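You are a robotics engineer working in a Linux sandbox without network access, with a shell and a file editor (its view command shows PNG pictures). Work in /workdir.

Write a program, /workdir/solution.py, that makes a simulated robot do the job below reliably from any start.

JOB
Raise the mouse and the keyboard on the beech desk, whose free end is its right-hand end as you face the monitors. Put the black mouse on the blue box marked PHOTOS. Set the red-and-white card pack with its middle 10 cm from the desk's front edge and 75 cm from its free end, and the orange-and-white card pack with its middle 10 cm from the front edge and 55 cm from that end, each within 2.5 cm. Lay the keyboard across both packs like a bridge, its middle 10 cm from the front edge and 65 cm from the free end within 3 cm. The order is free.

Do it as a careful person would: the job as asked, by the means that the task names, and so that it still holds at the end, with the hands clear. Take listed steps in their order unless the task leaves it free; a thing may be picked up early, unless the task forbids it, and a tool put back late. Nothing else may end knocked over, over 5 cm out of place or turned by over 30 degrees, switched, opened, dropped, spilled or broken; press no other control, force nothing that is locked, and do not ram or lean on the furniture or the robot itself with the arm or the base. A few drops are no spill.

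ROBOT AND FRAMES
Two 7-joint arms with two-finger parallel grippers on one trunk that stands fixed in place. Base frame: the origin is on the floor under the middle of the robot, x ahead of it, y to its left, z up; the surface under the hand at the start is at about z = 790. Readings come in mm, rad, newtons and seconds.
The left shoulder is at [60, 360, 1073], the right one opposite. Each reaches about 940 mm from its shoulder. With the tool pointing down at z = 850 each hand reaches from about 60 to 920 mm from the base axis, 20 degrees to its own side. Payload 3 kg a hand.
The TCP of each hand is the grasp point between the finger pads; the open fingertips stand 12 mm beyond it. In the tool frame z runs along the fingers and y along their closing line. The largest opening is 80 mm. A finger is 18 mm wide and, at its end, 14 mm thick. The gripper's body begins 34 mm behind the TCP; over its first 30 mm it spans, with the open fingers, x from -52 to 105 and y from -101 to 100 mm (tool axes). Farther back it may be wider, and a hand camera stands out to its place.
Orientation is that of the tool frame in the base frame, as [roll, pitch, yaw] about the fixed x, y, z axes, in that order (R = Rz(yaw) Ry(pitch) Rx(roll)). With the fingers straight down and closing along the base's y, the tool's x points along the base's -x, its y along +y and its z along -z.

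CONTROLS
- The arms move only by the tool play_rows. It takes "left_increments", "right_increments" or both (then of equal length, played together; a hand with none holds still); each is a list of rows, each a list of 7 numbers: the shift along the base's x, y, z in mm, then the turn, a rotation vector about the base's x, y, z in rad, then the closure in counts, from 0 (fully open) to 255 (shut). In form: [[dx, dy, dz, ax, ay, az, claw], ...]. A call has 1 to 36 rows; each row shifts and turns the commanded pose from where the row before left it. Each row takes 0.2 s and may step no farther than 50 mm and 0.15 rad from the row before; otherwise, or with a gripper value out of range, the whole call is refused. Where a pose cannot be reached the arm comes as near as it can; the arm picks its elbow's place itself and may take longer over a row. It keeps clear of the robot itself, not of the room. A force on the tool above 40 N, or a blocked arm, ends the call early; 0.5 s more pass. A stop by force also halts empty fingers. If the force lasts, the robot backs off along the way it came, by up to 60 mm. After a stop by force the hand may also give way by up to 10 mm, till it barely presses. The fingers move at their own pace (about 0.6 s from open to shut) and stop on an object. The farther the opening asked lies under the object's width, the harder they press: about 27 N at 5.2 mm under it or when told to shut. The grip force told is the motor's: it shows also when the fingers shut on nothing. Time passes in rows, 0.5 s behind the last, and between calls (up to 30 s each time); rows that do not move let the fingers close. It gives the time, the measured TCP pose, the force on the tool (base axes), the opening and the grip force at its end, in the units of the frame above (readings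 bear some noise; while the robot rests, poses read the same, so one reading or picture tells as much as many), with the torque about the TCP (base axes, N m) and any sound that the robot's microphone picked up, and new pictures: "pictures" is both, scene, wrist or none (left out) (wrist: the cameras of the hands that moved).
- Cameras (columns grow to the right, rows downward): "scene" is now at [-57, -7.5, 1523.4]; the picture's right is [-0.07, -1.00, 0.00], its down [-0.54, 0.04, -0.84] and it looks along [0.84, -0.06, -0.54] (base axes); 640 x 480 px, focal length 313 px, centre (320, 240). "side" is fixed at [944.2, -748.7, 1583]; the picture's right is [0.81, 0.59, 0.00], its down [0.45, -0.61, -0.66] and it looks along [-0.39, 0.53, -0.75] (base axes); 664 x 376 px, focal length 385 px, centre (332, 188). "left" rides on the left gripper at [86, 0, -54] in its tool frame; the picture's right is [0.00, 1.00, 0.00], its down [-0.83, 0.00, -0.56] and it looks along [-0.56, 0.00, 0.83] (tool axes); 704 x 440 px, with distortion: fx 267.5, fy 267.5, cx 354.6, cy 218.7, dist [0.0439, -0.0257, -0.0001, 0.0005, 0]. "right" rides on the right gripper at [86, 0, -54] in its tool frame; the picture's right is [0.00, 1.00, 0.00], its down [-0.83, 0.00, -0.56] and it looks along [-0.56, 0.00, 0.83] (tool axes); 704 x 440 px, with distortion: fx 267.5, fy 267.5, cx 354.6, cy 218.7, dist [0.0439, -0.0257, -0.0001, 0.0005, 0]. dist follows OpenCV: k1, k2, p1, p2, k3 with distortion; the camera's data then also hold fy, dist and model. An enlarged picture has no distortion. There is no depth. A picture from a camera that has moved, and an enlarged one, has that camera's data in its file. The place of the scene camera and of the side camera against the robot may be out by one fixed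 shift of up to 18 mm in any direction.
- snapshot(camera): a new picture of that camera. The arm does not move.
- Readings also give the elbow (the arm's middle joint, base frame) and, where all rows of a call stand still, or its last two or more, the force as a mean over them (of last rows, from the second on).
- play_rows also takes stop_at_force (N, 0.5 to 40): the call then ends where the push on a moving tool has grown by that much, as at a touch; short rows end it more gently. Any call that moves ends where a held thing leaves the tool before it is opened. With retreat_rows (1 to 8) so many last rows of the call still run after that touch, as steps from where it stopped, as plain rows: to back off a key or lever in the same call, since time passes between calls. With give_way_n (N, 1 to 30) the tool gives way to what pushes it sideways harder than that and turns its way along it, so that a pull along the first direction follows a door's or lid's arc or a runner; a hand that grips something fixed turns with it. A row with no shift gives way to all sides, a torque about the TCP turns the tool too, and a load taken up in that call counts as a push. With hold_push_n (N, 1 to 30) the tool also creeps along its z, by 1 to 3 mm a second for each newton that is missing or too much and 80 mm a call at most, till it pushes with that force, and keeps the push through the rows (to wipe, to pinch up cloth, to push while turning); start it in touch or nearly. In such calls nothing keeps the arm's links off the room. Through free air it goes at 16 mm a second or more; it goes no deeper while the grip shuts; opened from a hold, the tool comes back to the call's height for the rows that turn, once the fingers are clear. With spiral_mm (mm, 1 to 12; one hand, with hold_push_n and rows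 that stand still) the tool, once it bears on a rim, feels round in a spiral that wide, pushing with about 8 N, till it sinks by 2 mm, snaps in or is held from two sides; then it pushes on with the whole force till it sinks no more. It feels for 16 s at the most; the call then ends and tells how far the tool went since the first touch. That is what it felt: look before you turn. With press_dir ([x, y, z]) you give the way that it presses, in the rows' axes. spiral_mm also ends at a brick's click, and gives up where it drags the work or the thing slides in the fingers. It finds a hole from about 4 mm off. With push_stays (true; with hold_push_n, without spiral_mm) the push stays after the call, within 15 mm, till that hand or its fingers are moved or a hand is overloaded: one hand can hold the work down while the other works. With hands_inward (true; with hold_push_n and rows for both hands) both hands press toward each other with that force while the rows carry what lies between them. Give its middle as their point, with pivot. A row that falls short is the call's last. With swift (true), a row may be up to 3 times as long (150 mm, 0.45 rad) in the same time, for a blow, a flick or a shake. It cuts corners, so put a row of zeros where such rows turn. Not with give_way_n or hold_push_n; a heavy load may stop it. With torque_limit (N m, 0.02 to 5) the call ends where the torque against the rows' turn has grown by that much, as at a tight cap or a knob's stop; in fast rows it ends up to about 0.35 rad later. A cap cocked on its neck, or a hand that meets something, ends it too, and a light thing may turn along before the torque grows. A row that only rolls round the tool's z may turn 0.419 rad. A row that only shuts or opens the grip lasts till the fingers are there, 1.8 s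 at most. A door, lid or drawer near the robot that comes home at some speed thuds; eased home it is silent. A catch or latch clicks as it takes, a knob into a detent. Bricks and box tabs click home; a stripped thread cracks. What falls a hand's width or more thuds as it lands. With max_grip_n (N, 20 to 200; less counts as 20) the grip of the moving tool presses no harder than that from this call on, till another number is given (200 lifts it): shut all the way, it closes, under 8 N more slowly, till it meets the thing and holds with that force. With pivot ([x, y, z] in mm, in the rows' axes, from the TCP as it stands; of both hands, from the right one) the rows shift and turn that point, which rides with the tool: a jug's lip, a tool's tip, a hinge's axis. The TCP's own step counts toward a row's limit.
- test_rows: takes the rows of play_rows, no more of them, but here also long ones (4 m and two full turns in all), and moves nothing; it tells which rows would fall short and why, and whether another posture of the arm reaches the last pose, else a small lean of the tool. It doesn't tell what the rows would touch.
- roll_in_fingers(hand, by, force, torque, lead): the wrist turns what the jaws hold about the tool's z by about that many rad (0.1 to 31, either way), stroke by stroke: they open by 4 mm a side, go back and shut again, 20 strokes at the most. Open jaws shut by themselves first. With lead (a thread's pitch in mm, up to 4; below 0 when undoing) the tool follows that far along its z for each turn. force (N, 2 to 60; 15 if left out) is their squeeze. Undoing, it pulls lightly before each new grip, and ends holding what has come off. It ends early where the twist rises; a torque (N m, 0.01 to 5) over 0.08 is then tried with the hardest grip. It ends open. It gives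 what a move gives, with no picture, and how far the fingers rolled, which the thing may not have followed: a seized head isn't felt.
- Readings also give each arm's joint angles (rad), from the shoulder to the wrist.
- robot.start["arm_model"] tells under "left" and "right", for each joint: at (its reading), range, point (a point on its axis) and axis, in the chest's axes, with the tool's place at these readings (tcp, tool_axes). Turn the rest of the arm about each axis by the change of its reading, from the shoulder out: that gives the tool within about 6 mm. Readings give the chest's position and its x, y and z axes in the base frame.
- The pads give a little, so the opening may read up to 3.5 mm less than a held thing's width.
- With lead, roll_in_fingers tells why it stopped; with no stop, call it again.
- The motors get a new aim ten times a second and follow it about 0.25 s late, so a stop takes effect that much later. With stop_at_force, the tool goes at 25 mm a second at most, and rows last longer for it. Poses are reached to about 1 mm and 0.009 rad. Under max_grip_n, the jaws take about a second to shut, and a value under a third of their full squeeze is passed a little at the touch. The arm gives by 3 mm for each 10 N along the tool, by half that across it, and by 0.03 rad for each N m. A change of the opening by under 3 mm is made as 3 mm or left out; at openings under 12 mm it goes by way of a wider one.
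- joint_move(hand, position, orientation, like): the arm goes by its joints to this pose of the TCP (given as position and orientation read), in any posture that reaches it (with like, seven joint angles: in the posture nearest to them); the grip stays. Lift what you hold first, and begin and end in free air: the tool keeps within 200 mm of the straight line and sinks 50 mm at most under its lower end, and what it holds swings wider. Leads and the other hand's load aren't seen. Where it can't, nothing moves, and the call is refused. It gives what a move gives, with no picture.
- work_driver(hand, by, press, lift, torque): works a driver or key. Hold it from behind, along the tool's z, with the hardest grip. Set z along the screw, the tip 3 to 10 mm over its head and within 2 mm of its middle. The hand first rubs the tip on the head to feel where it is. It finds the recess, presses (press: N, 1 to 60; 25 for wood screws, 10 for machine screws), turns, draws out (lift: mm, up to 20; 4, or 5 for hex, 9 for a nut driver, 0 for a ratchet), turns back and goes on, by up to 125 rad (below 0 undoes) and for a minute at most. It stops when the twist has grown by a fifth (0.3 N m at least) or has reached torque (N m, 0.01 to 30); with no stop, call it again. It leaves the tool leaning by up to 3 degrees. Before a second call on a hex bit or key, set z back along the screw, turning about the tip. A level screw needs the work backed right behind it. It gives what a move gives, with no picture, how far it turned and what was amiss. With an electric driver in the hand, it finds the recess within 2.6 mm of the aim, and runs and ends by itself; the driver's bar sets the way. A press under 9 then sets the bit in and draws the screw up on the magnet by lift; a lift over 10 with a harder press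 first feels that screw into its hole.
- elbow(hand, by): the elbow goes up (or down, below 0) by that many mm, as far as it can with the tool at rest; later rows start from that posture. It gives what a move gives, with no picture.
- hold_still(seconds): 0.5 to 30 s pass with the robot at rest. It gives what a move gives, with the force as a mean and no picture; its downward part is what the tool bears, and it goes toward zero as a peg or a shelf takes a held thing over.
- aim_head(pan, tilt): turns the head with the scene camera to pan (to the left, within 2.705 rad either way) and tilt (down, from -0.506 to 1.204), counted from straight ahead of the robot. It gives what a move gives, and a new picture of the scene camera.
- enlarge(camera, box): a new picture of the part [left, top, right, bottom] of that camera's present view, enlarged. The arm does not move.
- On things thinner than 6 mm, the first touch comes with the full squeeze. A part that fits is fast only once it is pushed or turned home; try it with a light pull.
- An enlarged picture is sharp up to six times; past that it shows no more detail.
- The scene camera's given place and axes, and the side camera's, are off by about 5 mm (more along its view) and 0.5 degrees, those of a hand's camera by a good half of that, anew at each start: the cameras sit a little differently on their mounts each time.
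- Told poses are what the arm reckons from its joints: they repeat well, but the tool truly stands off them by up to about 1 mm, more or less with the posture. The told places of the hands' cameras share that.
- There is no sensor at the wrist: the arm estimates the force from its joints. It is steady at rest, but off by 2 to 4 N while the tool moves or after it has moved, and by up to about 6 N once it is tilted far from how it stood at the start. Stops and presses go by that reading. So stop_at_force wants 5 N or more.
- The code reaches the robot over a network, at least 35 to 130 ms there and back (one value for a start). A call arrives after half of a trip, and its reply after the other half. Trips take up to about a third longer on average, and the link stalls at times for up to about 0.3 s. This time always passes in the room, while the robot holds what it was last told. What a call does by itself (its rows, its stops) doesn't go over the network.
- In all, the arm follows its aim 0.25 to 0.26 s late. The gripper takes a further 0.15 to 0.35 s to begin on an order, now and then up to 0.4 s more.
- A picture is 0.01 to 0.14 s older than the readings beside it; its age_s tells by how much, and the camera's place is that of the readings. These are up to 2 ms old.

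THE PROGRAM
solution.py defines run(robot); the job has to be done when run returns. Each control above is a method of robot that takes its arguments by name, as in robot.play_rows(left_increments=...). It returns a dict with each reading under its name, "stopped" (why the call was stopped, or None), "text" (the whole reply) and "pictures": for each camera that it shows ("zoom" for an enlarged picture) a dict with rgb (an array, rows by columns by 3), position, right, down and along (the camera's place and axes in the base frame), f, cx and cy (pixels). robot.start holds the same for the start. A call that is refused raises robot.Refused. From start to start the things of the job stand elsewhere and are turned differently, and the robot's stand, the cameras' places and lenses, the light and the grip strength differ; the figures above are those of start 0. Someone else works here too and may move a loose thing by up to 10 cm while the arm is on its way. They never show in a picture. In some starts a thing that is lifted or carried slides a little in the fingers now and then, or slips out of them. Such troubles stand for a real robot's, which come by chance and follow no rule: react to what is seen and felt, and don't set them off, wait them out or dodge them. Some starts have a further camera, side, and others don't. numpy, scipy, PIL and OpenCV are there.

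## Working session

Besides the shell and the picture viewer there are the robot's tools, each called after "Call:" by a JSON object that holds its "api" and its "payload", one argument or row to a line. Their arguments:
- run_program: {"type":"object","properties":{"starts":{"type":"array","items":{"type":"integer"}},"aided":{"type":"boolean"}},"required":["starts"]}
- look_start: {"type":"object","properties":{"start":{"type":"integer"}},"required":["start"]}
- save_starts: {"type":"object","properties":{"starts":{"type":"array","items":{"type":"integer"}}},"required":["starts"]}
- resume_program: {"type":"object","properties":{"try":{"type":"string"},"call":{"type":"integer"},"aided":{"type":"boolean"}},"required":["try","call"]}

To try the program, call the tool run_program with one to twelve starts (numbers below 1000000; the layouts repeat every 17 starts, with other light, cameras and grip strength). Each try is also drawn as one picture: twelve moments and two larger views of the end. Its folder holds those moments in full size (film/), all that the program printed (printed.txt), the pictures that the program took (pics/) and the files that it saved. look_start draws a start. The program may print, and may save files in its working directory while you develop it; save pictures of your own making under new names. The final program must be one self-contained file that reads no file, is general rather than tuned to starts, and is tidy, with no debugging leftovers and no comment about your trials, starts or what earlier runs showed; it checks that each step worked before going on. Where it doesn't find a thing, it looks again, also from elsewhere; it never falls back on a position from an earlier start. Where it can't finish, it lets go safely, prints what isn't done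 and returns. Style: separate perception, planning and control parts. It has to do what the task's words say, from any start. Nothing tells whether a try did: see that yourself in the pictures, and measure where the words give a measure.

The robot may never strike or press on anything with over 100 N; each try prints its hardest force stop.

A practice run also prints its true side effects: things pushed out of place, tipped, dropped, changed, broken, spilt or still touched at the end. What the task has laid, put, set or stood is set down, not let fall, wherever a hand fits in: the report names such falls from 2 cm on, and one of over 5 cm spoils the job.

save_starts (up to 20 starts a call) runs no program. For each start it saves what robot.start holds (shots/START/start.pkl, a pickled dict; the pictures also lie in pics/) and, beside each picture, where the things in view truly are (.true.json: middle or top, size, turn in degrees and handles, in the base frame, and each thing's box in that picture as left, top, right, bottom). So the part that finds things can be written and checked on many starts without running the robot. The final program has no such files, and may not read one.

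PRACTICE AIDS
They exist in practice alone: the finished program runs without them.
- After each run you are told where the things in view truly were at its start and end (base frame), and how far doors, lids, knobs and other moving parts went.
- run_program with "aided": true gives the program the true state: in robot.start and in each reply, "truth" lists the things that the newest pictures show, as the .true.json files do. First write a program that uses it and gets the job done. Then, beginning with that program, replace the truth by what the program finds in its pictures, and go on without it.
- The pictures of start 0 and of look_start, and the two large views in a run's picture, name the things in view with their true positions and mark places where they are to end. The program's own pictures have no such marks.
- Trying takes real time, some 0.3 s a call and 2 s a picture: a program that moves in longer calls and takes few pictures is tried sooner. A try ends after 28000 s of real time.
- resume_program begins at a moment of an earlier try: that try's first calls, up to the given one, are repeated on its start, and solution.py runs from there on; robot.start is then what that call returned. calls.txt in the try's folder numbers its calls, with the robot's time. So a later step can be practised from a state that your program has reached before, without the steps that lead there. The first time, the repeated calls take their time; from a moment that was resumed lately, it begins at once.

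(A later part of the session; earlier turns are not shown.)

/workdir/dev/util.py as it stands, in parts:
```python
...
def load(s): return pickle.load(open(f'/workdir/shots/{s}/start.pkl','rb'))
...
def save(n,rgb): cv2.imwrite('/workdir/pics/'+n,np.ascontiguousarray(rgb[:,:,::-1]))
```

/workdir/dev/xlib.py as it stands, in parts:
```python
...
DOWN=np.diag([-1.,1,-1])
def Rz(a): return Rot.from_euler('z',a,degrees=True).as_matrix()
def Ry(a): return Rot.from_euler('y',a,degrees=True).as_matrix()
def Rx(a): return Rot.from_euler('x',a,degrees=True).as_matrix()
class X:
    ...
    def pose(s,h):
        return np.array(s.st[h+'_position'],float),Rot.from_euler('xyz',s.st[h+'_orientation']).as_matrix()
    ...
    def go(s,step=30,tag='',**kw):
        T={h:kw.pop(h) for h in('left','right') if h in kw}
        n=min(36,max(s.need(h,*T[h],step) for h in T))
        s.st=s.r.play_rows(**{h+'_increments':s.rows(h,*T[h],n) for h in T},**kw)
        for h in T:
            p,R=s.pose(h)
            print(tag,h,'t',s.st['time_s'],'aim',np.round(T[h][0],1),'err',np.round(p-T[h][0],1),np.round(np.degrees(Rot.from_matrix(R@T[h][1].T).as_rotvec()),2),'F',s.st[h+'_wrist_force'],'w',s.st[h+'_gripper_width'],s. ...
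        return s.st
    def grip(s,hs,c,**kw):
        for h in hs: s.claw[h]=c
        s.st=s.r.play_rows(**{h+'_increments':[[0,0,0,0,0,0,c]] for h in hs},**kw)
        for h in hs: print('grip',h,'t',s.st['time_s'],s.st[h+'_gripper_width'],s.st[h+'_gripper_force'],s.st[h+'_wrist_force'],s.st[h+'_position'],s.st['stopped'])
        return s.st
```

Call:
{"api": "resume_program", "payload": {
  "try": "005_start0",
  "call": 27,
  "aided": true
}}

```text
start 0: the program ran to its end; ended at 68 s after 9 calls; force stops 0; side effects: keyboard is still touched; picture: runs/006_start0/film.png
truly, at the start (base frame, mm): computer mouse middle [858.0, -234.0, 810.0], turned 87.0 degrees; photo box middle [653.0, -513.0, 810.0], turned 115.0 degrees; flash card pack middle [651.0, 331.0, 801.0], turned 0.0 degrees; beech desk top [910.0, 220.0, 790.0], turned -90.0 degrees; flash card pack middle [650.0, -210.0, 801.0], turned 0.0 degrees; keyboard middle [820.0, 40.0, 803.0], turned -90.0 degrees; keyboard space key middle [777.0, 130.0, 818.0], slid to -0.0 (shut 0.0, open 2.0); keyboard key c middle [803.0, 175.0, 818.0], slid to -0.0 (shut 0.0, open 2.0); keyboard key v middle [803.0, 156.0, 818.0], slid to -0.0 (shut 0.0, open 2.0); keyboard key x middle [803.0, 195.0, 818.0], slid to -0.0 (shut 0.0, open 2.0); keyboard key b middle [803.0, 136.0, 818.0], slid to -0.0 (shut 0.0, open 2.0); keyboard key y middle [803.0, 214.0, 817.0], slid to -0.0 (shut 0.0, open 2.0); keyboard key n middle [803.0, 117.0, 818.0], slid to -0.0 (shut 0.0, open 2.0); keyboard key m middle [803.0, 97.0, 818.0], slid to -0.0 (shut 0.0, open 2.0); keyboard key f middle [825.0, 163.0, 818.0], slid to -0.0 (shut 0.0, open 2.0); keyboard key d middle [825.0, 182.0, 818.0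], slid to -0.0 (shut 0.0, open 2.0)
truly, at the end (base frame, mm): computer mouse middle [653.0, -513.0, 850.0], turned 25.0 degrees; photo box middle [653.0, -513.0, 810.0], turned 115.0 degrees; flash card pack middle [661.0, 139.0, 801.0], turned 0.0 degrees; beech desk top [910.0, 220.0, 790.0], turned -90.0 degrees; flash card pack middle [660.0, -60.0, 801.0], turned 0.0 degrees; keyboard middle [820.0, 40.0, 803.0], turned -90.0 degrees; keyboard key a middle [825.0, 221.0, 817.0], slid to -0.0 (shut 0.0, open 2.0); keyboard key q middle [848.0, 228.0, 817.0], slid to -0.0 (shut 0.0, open 2.0); keyboard right key middle [814.0, -135.0, 820.0], slid to -0.0 (shut 0.0, open 2.0); keyboard down key middle [842.0, -135.0, 820.0], slid to -0.0 (shut 0.0, open 2.0); keyboard key y middle [803.0, 214.0, 817.0], slid to -0.0 (shut 0.0, open 2.0); keyboard key one middle [870.0, 235.0, 817.0], slid to -0.0 (shut 0.0, open 2.0); keyboard minus key middle [786.0, -135.0, 820.0], slid to -0.0 (shut 0.0, open 2.0); keyboard key w middle [848.0, 209.0, 817.0], slid to -0.0 (shut 0.0, open 2.0); keyboard key s middle [825.0, 202.0, 817.0], slid to -0.0 (shut 0.0, open 2.0); keyboard end key middle [870.0, -135.0, 820.0], slid to -0.0 (shut 0.0, open 2.0)
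truly, parts that move: keyboard space key slides from 0 (shut) to 2 (open) mm: -0 at the start, -0 to -0 on the way, -0 at the end; keyboard key c slides from 0 (shut) to 2 (open) mm: -0 at the start, -0 to -0 on the way, -0 at the end; keyboard key v slides from 0 (shut) to 2 (open) mm: -0 at the start, -0 to -0 on the way, -0 at the end; keyboard key x slides from 0 (shut) to 2 (open) mm: -0 at the start, -0 to -0 on the way, -0 at the end; keyboard key b slides from 0 (shut) to 2 (open) mm: -0 at the start, -0 to -0 on the way, -0 at the end; keyboard key y slides from 0 (shut) to 2 (open) mm: -0 at the start, -0 to -0 on the way, -0 at the end; keyboard key n slides from 0 (shut) to 2 (open) mm: -0 at the start, -0 to -0 on the way, -0 at the end; keyboard key m slides from 0 (shut) to 2 (open) mm: -0 at the start, -0 to -0 on the way, -0 at the end
rest 51.2 None [819.2, 269.1, 807.6] [819.9, -188.9, 807.0] F [0.1, 3.22, -0.14] [-0.14, 1.53, 0.97] [([820.0, 40.0, 803.0], 0, [790.0, 816.0])]
squeeze 53.8 None [821.0, 265.4, 807.0] [823.5, -185.5, 808.1] F [-0.44, 24.55, -1.08] [0.69, -20.18, 0.92] [([820.0, 40.0, 803.0], 0, [790.0, 816.0])]
lift 55.5 None [821.0, 265.5, 809.2] [822.9, -185.4, 809.8] F [-1.37, 29.49, -1.29] [0.23, -26.35, 0.54] [([820.0, 40.0, 803.0], 0, [790.0, 816.0])]
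lift 57.1 None [821.1, 265.6, 811.3] [822.8, -185.3, 811.4] F [-0.51, 29.05, -2.27] [1.12, -26.92, 1.07] [([820.0, 40.0, 803.0], 0, [790.0, 816.0])]
lift 58.7 None [821.2, 265.7, 812.9] [823.0, -185.5, 813.5] F [0.34, 29.16, -1.97] [1.97, -27.57, 0.89] [([820.0, 40.0, 803.0], 0, [790.0, 816.0])]
lift 60.3 None [821.5, 265.8, 815.6] [822.9, -185.4, 815.6] F [-0.6, 29.96, -2.12] [0.76, -27.94, 1.04] [([820.0, 40.0, 803.0], 0, [790.0, 816.0])]
lift 61.9 None [821.5, 265.8, 817.3] [822.6, -185.5, 817.0] F [-0.14, 29.27, -1.82] [0.83, -25.54, 0.63] [([820.0, 40.0, 803.0], 0, [790.0, 816.0])]
lift 63.5 None [821.5, 265.7, 818.9] [823.2, -185.3, 819.5] F [-0.12, 30.1, -1.26] [0.68, -26.36, 0.66] [([820.0, 40.0, 803.0], 0, [790.0, 816.0])]
hold 68.1 None [821.0, 265.7, 819.0] [822.8, -185.3, 819.3] F [-0.67, 30.23, -0.91] [1.35, -25.73, 1.0] [([820.0, 40.0, 803.0], 0, [790.0, 816.0])]
```

```bash
cd /workdir; cat > dev/e5.py <<'E'
def run(robot):
    x=X(robot)
    def show(tag):
        st=x.st; k=[(t['centre'],t['tilt'],t['foot_top_z']) for t in st.get('truth',[]) if t['name']=='keyboard']
        print('##',tag,st['time_s'],st['stopped'],st['left_position'],st['right_position'],'F',st.get('left_mean force'),st.get('right_mean force'),k)
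    def two(rows,f,**kw):
        rows=[r+[x.claw['left']] for r in rows]
        piv=(np.array(x.st['left_position'])-x.st['right_position'])/2
        x.st=robot.play_rows(left_increments=rows,right_increments=rows,hands_inward=True,hold_push_n=f,push_stays=True,pivot=list(piv),**kw)
    Z=[[0,0,0,0,0,0]]
    k=[820,40]
    for name,claw,yaw,tilt,z,out in [('open flat',0,90,0,807,235),('open 45',0,90,45,809,240),('shut 45',255,90,45,809,240),('shut backs 25',255,0,25,811,245),('shut backs 0',255,0,0,807,240)]:
        KR=Rx(tilt)@Rz(-yaw)@DOWN; KL=Rx(-tilt)@Rz(yaw)@DOWN
        x.claw={'left':claw,'right':claw}
        x.go(right=([k[0],k[1]-out,880],KR),left=([k[0],k[1]+out,880],KL))
        x.go(step=15,right=([k[0],k[1]-out,z],KR),left=([k[0],k[1]+out,z],KL))
        two(Z*20,25); show(name+' squeeze')
        two([[0,0,2,0,0,0]]*4+Z*3,25,pictures='scene'); show(name+' lift')
        two([[0,0,-2,0,0,0]]*4+Z*3,25); show(name+' lower')
        x.go(step=5,right=([k[0],k[1]-out,z],KR),left=([k[0],k[1]+out,z],KL))
        x.go(right=([k[0],k[1]-out,880],KR),left=([k[0],k[1]+out,880],KL))
E
cat dev/xlib.py dev/e5.py > solution.py
```

```text
(no output)
```

Call:
{"api": "resume_program", "payload": {
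  "try": "005_start0",
  "call": 25,
  "aided": true
}}

```text
start 0: the program ran to its end; ended at 120 s after 35 calls; force stops 1, the hardest at 42 N; side effects: none; picture: runs/007_start0/film.png
truly, at the start (base frame, mm): computer mouse middle [858.0, -234.0, 810.0], turned 87.0 degrees; photo box middle [653.0, -513.0, 810.0], turned 115.0 degrees; flash card pack middle [651.0, 331.0, 801.0], turned 0.0 degrees; beech desk top [910.0, 220.0, 790.0], turned -90.0 degrees; flash card pack middle [650.0, -210.0, 801.0], turned 0.0 degrees; keyboard middle [820.0, 40.0, 803.0], turned -90.0 degrees; keyboard space key middle [777.0, 130.0, 818.0], slid to -0.0 (shut 0.0, open 2.0); keyboard key c middle [803.0, 175.0, 818.0], slid to -0.0 (shut 0.0, open 2.0); keyboard key v middle [803.0, 156.0, 818.0], slid to -0.0 (shut 0.0, open 2.0); keyboard key x middle [803.0, 195.0, 818.0], slid to -0.0 (shut 0.0, open 2.0); keyboard key b middle [803.0, 136.0, 818.0], slid to -0.0 (shut 0.0, open 2.0); keyboard key y middle [803.0, 214.0, 817.0], slid to -0.0 (shut 0.0, open 2.0); keyboard key n middle [803.0, 117.0, 818.0], slid to -0.0 (shut 0.0, open 2.0); keyboard key m middle [803.0, 97.0, 818.0], slid to -0.0 (shut 0.0, open 2.0); keyboard key f middle [825.0, 163.0, 818.0], slid to -0.0 (shut 0.0, open 2.0); keyboard key d middle [825.0, 182.0, 818.0], slid to -0.0 (shut 0.0, open 2.0)
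truly, at the end (base frame, mm): computer mouse middle [653.0, -513.0, 850.0], turned 25.0 degrees; photo box middle [653.0, -513.0, 810.0], turned 115.0 degrees; flash card pack middle [661.0, 139.0, 801.0], turned 0.0 degrees; beech desk top [910.0, 220.0, 790.0], turned -90.0 degrees; flash card pack middle [660.0, -60.0, 801.0], turned 0.0 degrees; keyboard middle [816.0, 41.0, 803.0], turned -90.0 degrees; keyboard key q middle [843.0, 229.0, 817.0], slid to -0.0 (shut 0.0, open 2.0); keyboard key a middle [820.0, 222.0, 817.0], slid to -0.0 (shut 0.0, open 2.0); keyboard right key middle [810.0, -134.0, 820.0], slid to -0.0 (shut 0.0, open 2.0); keyboard down key middle [838.0, -134.0, 820.0], slid to -0.0 (shut 0.0, open 2.0); keyboard key one middle [865.0, 236.0, 817.0], slid to -0.0 (shut 0.0, open 2.0); keyboard key y middle [798.0, 215.0, 817.0], slid to -0.0 (shut 0.0, open 2.0); keyboard minus key middle [782.0, -134.0, 820.0], slid to -0.0 (shut 0.0, open 2.0); keyboard key w middle [843.0, 209.0, 817.0], slid to -0.0 (shut 0.0, open 2.0); keyboard key s middle [821.0, 202.0, 817.0], slid to -0.0 (shut 0.0, open 2.0); keyboard end key middle [866.0, -134.0, 820.0], slid to -0.0 (shut 0.0, open 2.0)
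truly, parts that move: keyboard space key slides from 0 (shut) to 2 (open) mm: -0 at the start, -0 to -0 on the way, -0 at the end; keyboard key c slides from 0 (shut) to 2 (open) mm: -0 at the start, -0 to -0 on the way, -0 at the end; keyboard key v slides from 0 (shut) to 2 (open) mm: -0 at the start, -0 to -0 on the way, -0 at the end; keyboard key x slides from 0 (shut) to 2 (open) mm: -0 at the start, -0 to -0 on the way, -0 at the end; keyboard key b slides from 0 (shut) to 2 (open) mm: -0 at the start, -0 to -0 on the way, -0 at the end; keyboard key y slides from 0 (shut) to 2 (open) mm: -0 at the start, -0 to -0 on the way, -0 at the end; keyboard key n slides from 0 (shut) to 2 (open) mm: -0 at the start, -0 to -0 on the way, -0 at the end; keyboard key m slides from 0 (shut) to 2 (open) mm: -0 at the start, -0 to -0 on the way, -0 at the end
  0.03] F [2.2, 3.8, 0.5] w 0.0 None
 left t 94.3 aim [820 285 811] err [-0.8  0.1 -0.7] [ 0.27 -0.11  0.38] F [-0.2, 1.3, -0.2] w 0.0 None
 right t 94.3 aim [ 820 -205  811] err [ 0.6 -0.2 -0.4] [ 0.13  0.11 -0.21] F [1.3, 3.1, 1.3] w 0.0 None
## shut backs 25 squeeze 98.9 None [820.6, 272.2, 811.5] [822.0, -192.0, 810.8] F [-0.94, 22.92, -2.78] [-0.16, -17.79, 0.48] [([819.0, 40.0, 803.0], 0, [790.0, 816.0])]
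## shut backs 25 lift 100.8 None [819.6, 272.1, 816.6] [821.5, -192.0, 815.5] F [-0.03, 27.1, -8.03] [2.04, -22.05, -4.36] [([818.0, 40.0, 808.0], 0, [795.0, 820.0])]
## shut backs 25 lower 102.8 None [820.2, 272.5, 811.5] [822.4, -191.4, 810.8] F [-1.0, 26.86, -1.34] [-1.18, -23.7, 1.22] [([819.0, 41.0, 803.0], 0, [790.0, 816.0])]
 left t 104.0 aim [820 285 811] err [ -0.5 -12.5  -0.2] [-1.1   0.   -0.21] F [1.4, 6.2, -0.3] w 0.0 None
 right t 104.0 aim [ 820 -205  811] err [-1.5 13.2 -0.7] [0.53 0.12 0.09] F [3.9, -2.9, 0.3] w 0.0 None
 left t 105.3 aim [820 285 880] err [-0.5 -3.6 -0.4] [-0.01  0.4  -0.21] F [0.6, 0.4, -1.6] w 0.0 None
 right t 105.3 aim [ 820 -205  880] err [-0.7  2.7  0.3] [0.53 0.   0.21] F [1.8, 3.1, 0.8] w 0.0 None
 left t 106.9 aim [820 280 880] err [ 0.1 -0.5  0. ] [ 0.09 -0.4  -0.09] F [0.6, 2.6, -0.9] w 0.0 None
 right t 106.9 aim [ 820 -200  880] err [0.3 1.  0.7] [-0.09 -0.11 -0.03] F [2.1, 0.2, 1.2] w 0.0 None
 left t 108.5 aim [820 280 807] err [ 0.3  0.4 -0.2] [ 0.15  0.11 -0.09] F [-0.4, 1.8, -0.8] w 0.0 None
 right t 108.5 aim [ 820 -200  807] err [-0.3 -0.7  0. ] [ 0.02 -0.11 -0.03] F [0.8, 0.5, 1.6] w 0.0 None
## shut backs 0 squeeze 113.0 None [821.8, 269.7, 807.7] [820.8, -189.5, 806.3] F [-1.88, 22.3, 0.28] [-1.91, -20.27, 2.93] [([818.0, 42.0, 803.0], 0, [790.0, 815.0])]
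## shut backs 0 lift 115.0 None [821.2, 268.5, 810.0] [820.9, -187.7, 810.2] F [0.2, 26.0, -6.54] [-0.46, -23.02, -2.79] [([817.0, 41.0, 804.0], 0, [792.0, 816.0])]
## shut backs 0 lower 117.0 None [821.6, 269.0, 807.9] [821.5, -187.3, 809.4] F [-1.47, 26.07, 1.08] [-3.94, -23.55, 7.81] [([818.0, 41.0, 803.0], 0, [790.0, 815.0])]
 left t 118.2 aim [820 280 807] err [ -0.6 -11.1   0.6] [-0.21  0.06  0.03] F [0.6, 8.4, 1.8] w 0.0 None
 right t 118.2 aim [ 820 -200  807] err [ 0.6 12.1  2.5] [ 0.21 -0.52  0.09] F [4.2, -3.5, 6.4] w 0.0 None
 left t 119.5 aim [820 280 880] err [-0.7 -3.8 -1.6] [-0.21 -0.    0.03] F [0.0, 1.8, -1.3] w 0.0 None
 right t 119.5 aim [ 820 -200  880] err [-2.8  2.7 -4.6] [0.43 0.52 0.09] F [-0.1, 0.5, 0.4] w 0.0 None
```

```bash
cd /workdir/runs/007_start0; grep -E "^##|stopped" printed.txt | cut -c1-330; grep -A3 -E "^## .*45 lower" printed.txt | grep -v "##"| cut -c1-200
```

```text
## open flat squeeze 54.0 None [821.1, 264.2, 805.6] [821.9, -183.7, 806.4] F [-0.45, 21.56, -1.57] [-2.38, -20.62, 2.68] [([821.0, 41.0, 803.0], 0, [790.0, 815.0])]
## open flat lift 55.9 None [820.5, 264.6, 809.3] [821.3, -183.2, 809.8] F [-0.5, 26.28, -7.29] [0.44, -23.33, -3.69] [([821.0, 41.0, 806.0], 1, [793.0, 819.0])]
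## open flat lower 57.9 None [820.8, 264.7, 805.4] [821.6, -183.1, 806.4] F [-0.85, 27.15, 0.06] [-1.76, -23.81, 3.8] [([821.0, 41.0, 803.0], 0, [790.0, 815.0])]
## open 45 squeeze 68.6 None [822.0, 270.1, 811.3] [822.7, -189.5, 808.9] F [-0.35, 23.16, -0.55] [2.47, -18.27, 1.04] [([819.0, 40.0, 803.0], 0, [790.0, 816.0])]
## open 45 lift 70.6 None [821.8, 263.5, 823.5] [822.5, -183.8, 819.0] F [-1.73, 23.36, 3.71] [2.41, -20.59, 3.06] [([820.0, 44.0, 803.0], 0, [790.0, 815.0])]
## open 45 lower 72.5 None [821.8, 262.9, 824.0] [822.5, -183.4, 818.5] F [-6.61, 25.14, 19.49] [-2.42, -24.39, 16.21] [([820.0, 44.0, 802.0], 0, [790.0, 814.0])]
 left t 74.0 aim [820 280 809] err [  3.6 -15.1  13.5] [-0.61  0.18 -0.03] F [0.5, 3.2, 0.0] w 79.6 stopped in row 5 (left hand): the force on the tool passed its limit at 42 N (the readings are from after the stop); the commanded pose is now the measured one
 right t 74.0 aim [ 820 -200  809] err [ 3.  15.6  9. ] [ 0.72  0.06 -0.15] F [2.6, 0.5, 5.3] w 80.0 stopped in row 5 (left hand): the force on the tool passed its limit at 42 N (the readings are from after the stop); the commanded pose is now the measured one
## shut 45 squeeze 82.7 None [822.7, 271.3, 811.1] [824.1, -188.1, 809.6] F [-0.76, 23.89, -2.53] [1.91, -17.06, 0.76] [([820.0, 42.0, 803.0], 0, [790.0, 816.0])]
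## shut 45 lift 84.6 None [821.6, 271.0, 815.7] [824.3, -187.2, 819.1] F [-0.65, 27.76, -6.49] [2.55, -22.11, 1.4] [([819.0, 41.0, 804.0], 0, [792.0, 816.0])]
## shut 45 lower 86.6 None [822.1, 271.1, 813.1] [824.5, -186.9, 818.3] F [-3.71, 27.14, 2.88] [-1.53, -22.58, 13.42] [([819.0, 41.0, 802.0], 0, [790.0, 815.0])]
## shut backs 25 squeeze 98.9 None [820.6, 272.2, 811.5] [822.0, -192.0, 810.8] F [-0.94, 22.92, -2.78] [-0.16, -17.79, 0.48] [([819.0, 40.0, 803.0], 0, [790.0, 816.0])]
## shut backs 25 lift 100.8 None [819.6, 272.1, 816.6] [821.5, -192.0, 815.5] F [-0.03, 27.1, -8.03] [2.04, -22.05, -4.36] [([818.0, 40.0, 808.0], 0, [795.0, 820.0])]
## shut backs 25 lower 102.8 None [820.2, 272.5, 811.5] [822.4, -191.4, 810.8] F [-1.0, 26.86, -1.34] [-1.18, -23.7, 1.22] [([819.0, 41.0, 803.0], 0, [790.0, 816.0])]
## shut backs 0 squeeze 113.0 None [821.8, 269.7, 807.7] [820.8, -189.5, 806.3] F [-1.88, 22.3, 0.28] [-1.91, -20.27, 2.93] [([818.0, 42.0, 803.0], 0, [790.0, 815.0])]
## shut backs 0 lift 115.0 None [821.2, 268.5, 810.0] [820.9, -187.7, 810.2] F [0.2, 26.0, -6.54] [-0.46, -23.02, -2.79] [([817.0, 41.0, 804.0], 0, [792.0, 816.0])]
## shut backs 0 lower 117.0 None [821.6, 269.0, 807.9] [821.5, -187.3, 809.4] F [-1.47, 26.07, 1.08] [-3.94, -23.55, 7.81] [([818.0, 41.0, 803.0], 0, [790.0, 815.0])]
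 left t 74.0 aim [820 280 809] err [  3.6 -15.1  13.5] [-0.61  0.18 -0.03] F [0.5, 3.2, 0.0] w 79.6 stopped in row 5 (left hand): the force on the tool passed its limit at 42 N (the readings are from 
 right t 74.0 aim [ 820 -200  809] err [ 3.  15.6  9. ] [ 0.72  0.06 -0.15] F [2.6, 0.5, 5.3] w 80.0 stopped in row 5 (left hand): the force on the tool passed its limit at 42 N (the readings are from
 left t 75.2 aim [820 280 880] err [-0.4 -0.6 -0.6] [-0.09  0.06 -0.08] F [-1.1, -0.4, -2.0] w 80.0 None
--
 left t 88.0 aim [820 280 809] err [ 0.7 -9.1  4.1] [-0.72 -0.06 -0.  ] F [-0.6, 13.5, 10.1] w 0.0 None
 right t 88.0 aim [ 820 -200  809] err [ 2.1 11.6  7.3] [ 0.49 -0.71 -0.82] F [11.5, -2.1, 21.1] w 0.0 None
 left t 89.2 aim [820 280 880] err [-2.4 -8.6 -8.4] [-0.21  0.27  0.06] F [-0.1, 0.2, -2.1] w 0.0 None
```

```bash
cd /workdir; cat > dev/e6.py <<'E'
def run(robot):
    x=X(robot)
    K={}
    def show(tag):
        st=x.st; k=[t for t in st.get('truth',[]) if t['name']=='keyboard'][0]; K.update(k)
        print('##',tag,st['time_s'],st['stopped'] or '','z',st['left_position'][2],st['right_position'][2],'F',np.round(st.get('left_mean force'),1)[1:],np.round(st.get('right_mean force'),1)[1:],k['centre'],k['tilt'],k['foot_top_z'])
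        return k['foot_top_z'][0]
    def two(rows,f,**kw):
        rows=[r+[x.claw['left']] for r in rows]
        piv=(np.array(x.st['left_position'])-x.st['right_position'])/2
        x.st=robot.play_rows(left_increments=rows,right_increments=rows,hands_inward=True,hold_push_n=f,push_stays=True,pivot=list(piv),**kw)
    Z=[[0,0,0,0,0,0]]
    K['centre']=[820,40,803]
    for name,claw,yaw,tilt,z,out in [('open -4',0,90,-4,807,235),('open 0',0,90,0,807,235),('open 3',0,90,3,807,235),('open 6',0,90,6,807,235),('open 20',0,90,20,807,238),('backs 10',255,0,10,808,242),('backs 25',255,0,25,810,245),('backs 35',255,0,35,811,245)]:
        k=K['centre']
        KR=Rx(tilt)@Rz(-yaw)@DOWN; KL=Rx(-tilt)@Rz(yaw)@DOWN
        x.claw={'left':claw,'right':claw}
        x.go(right=([k[0],k[1]-out,880],KR),left=([k[0],k[1]+out,880],KL))
        x.go(step=15,right=([k[0],k[1]-out,z],KR),left=([k[0],k[1]+out,z],KL))
        two(Z*20,28,pictures='scene'); show(name+' squeeze')
        two([[0,0,2,0,0,0]]*5+Z*3,28,pictures='scene')
        if show(name+' lift')>791:
            for f in (28,22,17,13,10):
                two(Z*15,f,pictures='scene')
                if show(name+' hold %d'%f)<=790: break
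        pl,pr=np.array(x.st['left_position']),np.array(x.st['right_position'])
        x.go(step=5,right=(pr+[0,-25,0],KR),left=(pl+[0,25,0],KL))
        x.go(right=([k[0],k[1]-out,880],KR),left=([k[0],k[1]+out,880],KL))
E
cat dev/xlib.py dev/e6.py > solution.py; echo "print('.'*0)" >/dev/null; sed -i 's/^            print(tag,h/            if s.st["stopped"]: print(tag,h/' solution.py
```

```text
(no output)
```

Call:
{"api": "resume_program", "payload": {
  "try": "005_start0",
  "call": 25,
  "aided": true
}}

```text
start 0: the program ran to its end; ended at 208 s after 65 calls; force stops 2, the hardest at 40 N; side effects: none; picture: runs/008_start0/film.png
truly, at the start (base frame, mm): computer mouse middle [858.0, -234.0, 810.0], turned 87.0 degrees; photo box middle [653.0, -513.0, 810.0], turned 115.0 degrees; flash card pack middle [651.0, 331.0, 801.0], turned 0.0 degrees; beech desk top [910.0, 220.0, 790.0], turned -90.0 degrees; flash card pack middle [650.0, -210.0, 801.0], turned 0.0 degrees; keyboard middle [820.0, 40.0, 803.0], turned -90.0 degrees; keyboard space key middle [777.0, 130.0, 818.0], slid to -0.0 (shut 0.0, open 2.0); keyboard key c middle [803.0, 175.0, 818.0], slid to -0.0 (shut 0.0, open 2.0); keyboard key v middle [803.0, 156.0, 818.0], slid to -0.0 (shut 0.0, open 2.0); keyboard key x middle [803.0, 195.0, 818.0], slid to -0.0 (shut 0.0, open 2.0); keyboard key b middle [803.0, 136.0, 818.0], slid to -0.0 (shut 0.0, open 2.0); keyboard key y middle [803.0, 214.0, 817.0], slid to -0.0 (shut 0.0, open 2.0); keyboard key n middle [803.0, 117.0, 818.0], slid to -0.0 (shut 0.0, open 2.0); keyboard key m middle [803.0, 97.0, 818.0], slid to -0.0 (shut 0.0, open 2.0); keyboard key f middle [825.0, 163.0, 818.0], slid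 to -0.0 (shut 0.0, open 2.0); keyboard key d middle [825.0, 182.0, 818.0], slid to -0.0 (shut 0.0, open 2.0)
truly, at the end (base frame, mm): computer mouse middle [653.0, -513.0, 850.0], turned 25.0 degrees; photo box middle [653.0, -513.0, 810.0], turned 115.0 degrees; flash card pack middle [661.0, 139.0, 801.0], turned 0.0 degrees; beech desk top [910.0, 220.0, 790.0], turned -90.0 degrees; flash card pack middle [660.0, -60.0, 801.0], turned 0.0 degrees; keyboard middle [818.0, 51.0, 801.0], turned -90.0 degrees; keyboard key a middle [825.0, 232.0, 817.0], slid to -0.0 (shut 0.0, open 2.0); keyboard key q middle [847.0, 239.0, 817.0], slid to -0.0 (shut 0.0, open 2.0); keyboard key y middle [802.0, 225.0, 817.0], slid to -0.0 (shut 0.0, open 2.0); keyboard key one middle [870.0, 246.0, 817.0], slid to -0.0 (shut 0.0, open 2.0); keyboard key w middle [847.0, 219.0, 817.0], slid to -0.0 (shut 0.0, open 2.0); keyboard key s middle [824.0, 213.0, 817.0], slid to -0.0 (shut 0.0, open 2.0); keyboard right key middle [811.0, -124.0, 817.0], slid to -0.0 (shut 0.0, open 2.0); keyboard down key middle [839.0, -124.0, 817.0], slid to -0.0 (shut 0.0, open 2.0); keyboard key two middle [870.0, 226.0, 817.0], slid to -0.0 (shut 0.0, open 2.0); keyboard key x middle [802.0, 206.0, 817.0], slid to -0.0 (shut 0.0, open 2.0)
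truly, parts that move: keyboard space key slides from 0 (shut) to 2 (open) mm: -0 at the start, -0 to -0 on the way, -0 at the end; keyboard key c slides from 0 (shut) to 2 (open) mm: -0 at the start, -0 to -0 on the way, -0 at the end; keyboard key v slides from 0 (shut) to 2 (open) mm: -0 at the start, -0 to -0 on the way, -0 at the end; keyboard key x slides from 0 (shut) to 2 (open) mm: -0 at the start, -0 to -0 on the way, -0 at the end; keyboard key b slides from 0 (shut) to 2 (open) mm: -0 at the start, -0 to -0 on the way, -0 at the end; keyboard key y slides from 0 (shut) to 2 (open) mm: -0 at the start, -0 to -0 on the way, -0 at the end; keyboard key n slides from 0 (shut) to 2 (open) mm: -0 at the start, -0 to -0 on the way, -0 at the end; keyboard key m slides from 0 (shut) to 2 (open) mm: -0 at the start, -0 to -0 on the way, -0 at the end
0] 0 [790.0, 815.0]
## open 20 lift 130.3  z 817.3 817.0 F [30.3 -2.6] [-26.4   1.3] [819.0, 41.0, 803.0] 0 [790.0, 816.0]
## backs 10 squeeze 142.7  z 807.8 808.8 F [25.8 -0.2] [-20.8   2.3] [820.0, 42.0, 803.0] 0 [790.0, 815.0]
## backs 10 lift 144.8  z 813.6 814.1 F [29.  -6.8] [-26.9  -4.4] [820.0, 42.0, 808.0] 0 [796.0, 821.0]
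## backs 10 hold 28 148.5  z 814.1 814.0 F [28.1 -5.4] [-27.9  -4.6] [820.0, 42.0, 808.0] 0 [796.0, 821.0]
## backs 10 hold 22 152.1  z 814.0 814.0 F [24.6 -6.8] [-20.4  -5. ] [819.0, 42.0, 808.0] 0 [796.0, 821.0]
## backs 10 hold 17 155.7  z 813.6 813.7 F [18.6 -6.4] [-15.9  -5.1] [819.0, 42.0, 808.0] 1 [796.0, 821.0]
## backs 10 hold 13 159.3  z 814.0 813.9 F [14.5 -6.8] [-11.9  -4.8] [818.0, 42.0, 808.0] 1 [796.0, 821.0]
## backs 10 hold 10 162.9  z 814.2 814.2 F [12.4 -6.2] [-8.6 -4.6] [818.0, 42.0, 807.0] 4 [790.0, 824.0]
## backs 25 squeeze 173.1  z 809.9 810.4 F [24.1 -3.1] [-21.8   2.9] [819.0, 42.0, 803.0] 0 [790.0, 815.0]
## backs 25 lift 175.3  z 817.1 816.4 F [30.4 -7. ] [-26.2  -4.4] [818.0, 42.0, 809.0] 0 [797.0, 822.0]
## backs 25 hold 28 178.8  z 817.2 816.4 F [30.3 -6.8] [-26.   -4.5] [818.0, 42.0, 809.0] 0 [797.0, 822.0]
## backs 25 hold 22 182.4  z 816.6 816.3 F [23.5 -6.4] [-21.1  -4.8] [817.0, 43.0, 809.0] 0 [796.0, 822.0]
## backs 25 hold 17 186.0  z 816.3 816.1 F [18.4 -6.6] [-15.8  -4.6] [817.0, 42.0, 809.0] 1 [796.0, 822.0]
## backs 25 hold 13 189.6  z 815.8 816.3 F [14.3 -6.5] [-12.2  -3.5] [817.0, 43.0, 809.0] 1 [795.0, 822.0]
## backs 25 hold 10 193.2  z 816.3 816.5 F [11.7 -5.8] [-8.7 -3.5] [816.0, 43.0, 809.0] 2 [794.0, 823.0]
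 left t 199.0 aim [816. 288. 811.] err [-0.3  0.1  2.4] [ 0.36  0.29 -0.09] F [-0.2, 1.0, -0.8] w 0.0 stopped in row 5 (left hand): the force on the tool passed its limit at 40 N (the readings are from after the stop); the commanded pose is now the measured one
 right t 199.0 aim [ 816. -202.  811.] err [0.5 1.2 5.9] [-0.59  0.23 -0.03] F [0.3, 3.4, 3.3] w 0.0 stopped in row 5 (left hand): the force on the tool passed its limit at 40 N (the readings are from after the stop); the commanded pose is now the measured one
## backs 35 squeeze 203.6  z 824.3 817.0 F [21.   9.5] [-22.    2.7] [818.0, 50.0, 802.0] 0 [790.0, 815.0]
## backs 35 lift 205.5 stopped in row 7 (left hand): the force on the tool passed its limit at 40 N (the readings are from after the stop); the commanded pose is now the measured one z 829.0 827.0 F [8.2 6.9] [-3.4  5.3] [818.0, 51.0, 801.0] 0 [790.0, 812.0]
```

```bash
cd /workdir/runs/008_start0; grep -E "^##|stopped" printed.txt | cut -c1-200 | head -28
```

```text
## open -4 squeeze 54.1  z 808.4 807.5 F [25.2  0.5] [-22.3   2.9] [821.0, 40.0, 803.0] 0 [790.0, 815.0]
## open -4 lift 56.3  z 812.2 811.3 F [29.5 -8. ] [-26.   -5.8] [821.0, 40.0, 807.0] 1 [793.0, 820.0]
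## open -4 hold 28 59.9  z 812.1 811.7 F [30.  -7.9] [-26.   -4.6] [821.0, 40.0, 807.0] 1 [793.0, 820.0]
## open -4 hold 22 63.5  z 813.1 812.3 F [24.5 -8. ] [-20.3  -4.3] [820.0, 41.0, 808.0] 1 [794.0, 821.0]
## open -4 hold 17 67.1  z 814.1 814.8 F [18.7 -5.2] [-15.8  -0.4] [820.0, 41.0, 805.0] 3 [790.0, 819.0]
## open 0 squeeze 77.0  z 807.5 806.6 F [23.8  0.8] [-23.    1.9] [821.0, 41.0, 803.0] 0 [790.0, 815.0]
## open 0 lift 79.2  z 812.6 812.2 F [29.6 -8.8] [-27.   -3.7] [820.0, 41.0, 808.0] 1 [794.0, 822.0]
## open 0 hold 28 82.8  z 812.5 812.2 F [29.3 -9.1] [-26.6  -3.6] [820.0, 41.0, 808.0] 1 [794.0, 822.0]
## open 0 hold 22 86.3  z 812.9 812.3 F [23.1 -8.4] [-22.   -3.8] [819.0, 41.0, 808.0] 1 [795.0, 821.0]
## open 0 hold 17 90.0  z 813.0 812.7 F [18.6 -7. ] [-16.2  -4. ] [819.0, 41.0, 808.0] 1 [795.0, 822.0]
## open 0 hold 13 93.6  z 813.6 814.8 F [14.1 -5.3] [-12.5  -3.8] [818.0, 41.0, 804.0] 2 [790.0, 819.0]
## open 3 squeeze 103.7  z 804.6 806.3 F [25.7 -0.9] [-21.   1.] [818.0, 41.0, 803.0] 0 [790.0, 816.0]
## open 3 lift 105.9  z 815.4 815.9 F [29.6 -2.7] [-26.4   0.4] [818.0, 41.0, 803.0] 0 [790.0, 816.0]
## open 6 squeeze 115.8  z 805.3 806.4 F [25.9 -0.5] [-21.6   2. ] [819.0, 41.0, 803.0] 0 [790.0, 816.0]
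## open 6 lift 118.0  z 815.8 816.1 F [28.9 -2.2] [-25.9   0.4] [819.0, 41.0, 803.0] 0 [790.0, 816.0]
## open 20 squeeze 128.1  z 807.3 806.8 F [25.4 -1.5] [-21.3   1.3] [819.0, 41.0, 803.0] 0 [790.0, 815.0]
## open 20 lift 130.3  z 817.3 817.0 F [30.3 -2.6] [-26.4   1.3] [819.0, 41.0, 803.0] 0 [790.0, 816.0]
## backs 10 squeeze 142.7  z 807.8 808.8 F [25.8 -0.2] [-20.8   2.3] [820.0, 42.0, 803.0] 0 [790.0, 815.0]
## backs 10 lift 144.8  z 813.6 814.1 F [29.  -6.8] [-26.9  -4.4] [820.0, 42.0, 808.0] 0 [796.0, 821.0]
## backs 10 hold 28 148.5  z 814.1 814.0 F [28.1 -5.4] [-27.9  -4.6] [820.0, 42.0, 808.0] 0 [796.0, 821.0]
## backs 10 hold 22 152.1  z 814.0 814.0 F [24.6 -6.8] [-20.4  -5. ] [819.0, 42.0, 808.0] 0 [796.0, 821.0]
## backs 10 hold 17 155.7  z 813.6 813.7 F [18.6 -6.4] [-15.9  -5.1] [819.0, 42.0, 808.0] 1 [796.0, 821.0]
## backs 10 hold 13 159.3  z 814.0 813.9 F [14.5 -6.8] [-11.9  -4.8] [818.0, 42.0, 808.0] 1 [796.0, 821.0]
## backs 10 hold 10 162.9  z 814.2 814.2 F [12.4 -6.2] [-8.6 -4.6] [818.0, 42.0, 807.0] 4 [790.0, 824.0]
## backs 25 squeeze 173.1  z 809.9 810.4 F [24.1 -3.1] [-21.8   2.9] [819.0, 42.0, 803.0] 0 [790.0, 815.0]
## backs 25 lift 175.3  z 817.1 816.4 F [30.4 -7. ] [-26.2  -4.4] [818.0, 42.0, 809.0] 0 [797.0, 822.0]
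## backs 25 hold 28 178.8  z 817.2 816.4 F [30.3 -6.8] [-26.   -4.5] [818.0, 42.0, 809.0] 0 [797.0, 822.0]
## backs 25 hold 22 182.4  z 816.6 816.3 F [23.5 -6.4] [-21.1  -4.8] [817.0, 43.0, 809.0] 0 [796.0, 822.0]
```

```bash
cd /workdir/dev
python3 - <<'E'
from util import *
ims=[]
for s in [0,1,2,3,4,5]:
    st=load(s)
    for c in ['left','right']:
        im=st['pictures'][c]['rgb'][280:440,60:650].copy()
        cv2.line(im,(0,30),(590,30),(0,255,0));cv2.line(im,(185,0),(185,160),(0,255,0));cv2.line(im,(404,0),(404,160),(0,255,0))
        ims.append(im)
save('a.png',np.vstack([np.hstack(ims[i*2:i*2+2]) for i in range(6)]))
from scipy.spatial.transform import Rotation as Rot
for s in range(17):
    st=load(s)
    for c in ['left','right']:
        p=st['pictures'][c];R=Rot.from_euler('xyz',st[c+'_orientation']).as_matrix()
        if s%6==0: print(s,c,np.round(R.T@(p['position']-st[c+'_position']),1),np.round(R.T@p['along'],4),p['cx'],p['cy'],p['rgb'].shape)
E
```

```text
0 left [ 86.1  -0.  -54.5] [-0.5632 -0.0018  0.8263] 354.6 218.7 (440, 704, 3)
0 right [ 86.    0.  -54.8] [-0.5617 -0.001   0.8273] 354.6 218.7 (440, 704, 3)
6 left [ 85.8  -0.3 -54.5] [-0.5609  0.0012  0.8279] 354.6 218.7 (440, 704, 3)
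6 right [ 85.8  -0.5 -54.6] [-0.561   0.0009  0.8278] 354.6 218.7 (440, 704, 3)
12 left [ 86.3   0.3 -54.6] [-5.619e-01 -4.000e-04  8.273e-01] 354.6 218.7 (440, 704, 3)
12 right [ 86.    0.  -54.8] [-5.630e-01  1.000e-04  8.265e-01] 354.6 218.7 (440, 704, 3)
```

View /workdir/pics/a.png

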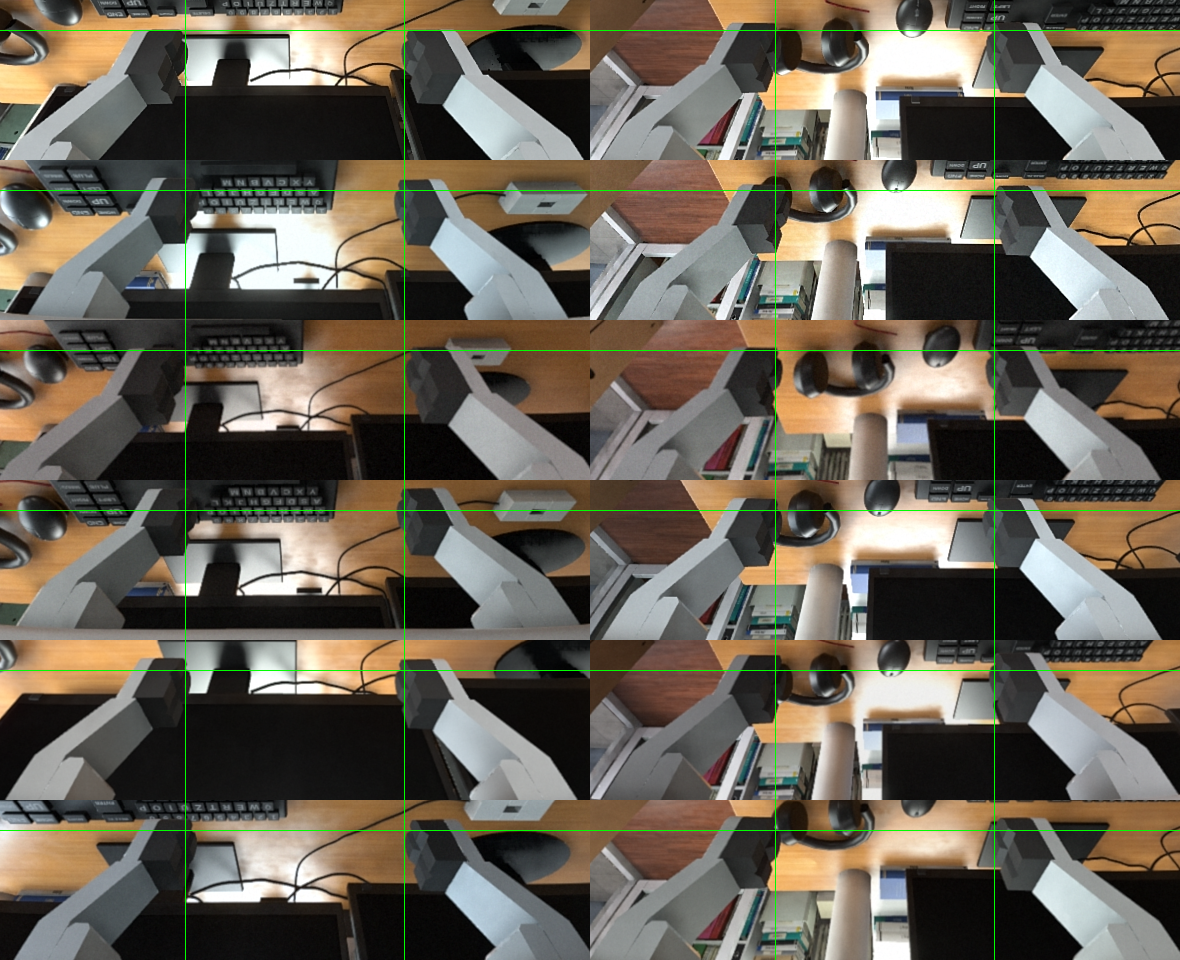

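```bash
cd /workdir; cat > dev/e7.py <<'E'
import pickle
class Log:
    def __init__(s,robot):
        s.r=robot; s.start=robot.start; s.K={}; s.n=0; s.rec=[]; s.see(robot.start,'start')
    def see(s,st,tag=''):
        for t in st.get('truth',[]):
            n={'computer mouse':'mouse','photo box':'box','beech desk':'desk','keyboard':'keyboard','flash card pack':'pack'}.get(t['name'])
            if not n: continue
            if n=='pack':
                if 'red' in s.K and 'orange' in s.K: n=min(('red','orange'),key=lambda k:np.linalg.norm(np.array(s.K[k]['centre'])-t['centre']))
                else: n='red' if t['centre'][1]>50 else 'orange'
            if n!='desk' and n in s.K and n!=s.__dict__.get('held'):
                a=s.K[n]
                if np.linalg.norm(np.array(a['centre'])-t['centre'])>3 or abs(a['yaw']-t['yaw'])>2: print('!! MOVED',n,'t',st['time_s'],a['centre'],a['yaw'],'->',t['centre'],t['yaw'],t['tilt'],'R',st['right_position'],'L',st['left_position'])
            s.K[n]=t
        if st.get('pictures'):
            s.rec.append(({k:v for k,v in st.items() if k not in('pictures','text','truth','arm_model')},{c:{k:v for k,v in p.items() if k!='rgb'} for c,p in st['pictures'].items()},dict(s.K),s.__dict__.get('held')))
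            pickle.dump(s.rec,open('rec.pkl','wb'))
        if 'sound' in st.get('text','') or 'heard' in st.get('text',''): print('!! SOUND',st['time_s'],[l for l in st['text'].split('\n') if 'sound' in l or 'heard' in l])
        if st.get('stopped') and 'as was asked' not in st['stopped']: print('!! STOP',st['time_s'],st['stopped'])
    def play_rows(s,**kw):
        st=s.r.play_rows(**kw); s.see(st); return st
def run(robot):
    L=Log(robot); x=X(L); K=L.K
    C=lambda n:np.array(K[n]['centre'],float)
    x.go(right=([540,-330,1100],DOWN),left=([540,220,1100],DOWN),pictures='both')
    desk=K['desk']['top']; fx,fy=desk[0]-350,desk[1]-830
    def wrap(a,c): return (a-c+90)%180-90+c
    def move(h,n,Rf,zg,goal,gz,back):
        for attempt in range(3):
            L.held=None
            for i in range(3):
                c=C(n); R=Rf()
                x.go(**{h:([c[0]-back,c[1],915],R)},pictures='wrist')
                if np.linalg.norm(C(n)-c)<4: break
            x.go(**{h:([c[0]-back/4,c[1],850],R)},pictures='wrist')
            if np.linalg.norm(C(n)-c)>4: print('!! late move'); continue
            x.go(step=10,**{h:([c[0],c[1],zg],R)})
            x.grip([h],255,max_grip_n=20,pictures='wrist'); L.held=n
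            def rel(tag):
                p,Rm=x.pose(h); print('##',n,tag,x.st['time_s'],np.round(p-C(n),1),K[n]['yaw'],K[n]['tilt'],x.st[h+'_gripper_width'])
                return x.st[h+'_gripper_width']>55
            rel('gripped')
            x.go(step=10,**{h:([c[0]-back/2,c[1],gz+17],R)},pictures='wrist')
            ok=rel('lifted')
            if ok:
                g,RG=goal()
                x.go(step=20,**{h:([g[0],g[1],gz+17],RG)},pictures='wrist'); ok=rel('carried')
                g,RG=goal()
            if ok:
                x.go(step=4,**{h:([g[0],g[1],gz-7],RG)},stop_at_force=6)
            x.grip([h],0); p,R=x.pose(h)
            x.go(**{h:([p[0]-back/2,p[1],p[2]+110],R)},pictures='wrist'); L.held=None
            if ok: return
    move('right','orange',lambda:Rz(wrap(K['orange']['yaw']+90,-70))@DOWN,805,lambda:([fx+100,fy+550],Rz(-90)@DOWN),805,0)
    x.go(right=([fx+120,fy+400,960],DOWN))
    move('left','red',lambda:Rz(wrap(K['red']['yaw']+90,70))@DOWN,805,lambda:([fx+100,fy+750],Rz(90)@DOWN),805,0)
    x.go(left=([fx+120,fy+890,960],DOWN))
    move('right','mouse',lambda:Rz(wrap(K['mouse']['yaw']+90,0))@Ry(-20)@DOWN,810,lambda:(C('box'),Rz(wrap(K['box']['yaw'],0))@Ry(-20)@DOWN),850,60)
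    if C('box')[1]-fy>250: return
    KR=Rx(10)@DOWN; KL=Rx(-10)@DOWN
    x.claw={'left':255,'right':255}
    x.go(right=([fx+140,fy+400,950],KR))
    for i in range(3):
        k=C('keyboard')
        x.go(right=([k[0]-10,k[1]-243,910],KR),left=([k[0]-10,k[1]+243,910],KL),pictures='wrist')
        if np.linalg.norm(C('keyboard')-k)<4: break
    x.go(step=15,right=([k[0],k[1]-243,808],KR),left=([k[0],k[1]+243,808],KL),pictures='wrist')
    L.held='keyboard'
    def two(tag,rows,**kw):
        rows=[r+[0,0,0,255] for r in rows]
        piv=(np.array(x.st['left_position'])-x.st['right_position'])/2
        st=x.st=L.play_rows(left_increments=rows,right_increments=rows,hands_inward=True,hold_push_n=26,push_stays=True,pivot=list(piv),pictures='wrist',**kw)
        k=K['keyboard']; print('## kb',tag,st['time_s'],st['left_position'],st['right_position'],st.get('left_mean force'),st.get('right_mean force'),k['centre'],k['yaw'],k['tilt'],k['foot_top_z'])
        return st['left_position'][1]-st['right_position'][1]>450
    Z=[[0,0,0]]
    ok=two('squeeze',Z*18) and two('lift',[[0,0,4]]*9+Z*3) and two('carry',[[(fx+100-k[0])/16,(fy+650-k[1])/16,0]]*16+Z*3) and two('lower',[[0,0,-2.5]]*7+Z*3)
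    pl,pr=np.array(x.st['left_position']),np.array(x.st['right_position'])
    x.go(step=5,right=(pr+[0,-25,0],KR),left=(pl+[0,25,0],KL))
    x.go(right=(pr+[0,-15,110],KR),left=(pl+[0,15,110],KL),pictures='wrist')
    L.held=None
    x.go(right=([540,-330,1100],DOWN),left=([540,220,1100],DOWN),pictures='both')
    print('## END',{n:(np.round(C(n)[:2]-[fx,fy]),K[n]['centre'][2],K[n]['tilt']) for n in ('red','orange','keyboard','mouse','box')})
E
cat dev/xlib.py dev/e7.py > solution.py; sed -i 's/^            print(tag,h/            if 0: print(tag,h/; s/for h in hs: print(.grip.*$/pass/' solution.py
```

```text
(no output)
```

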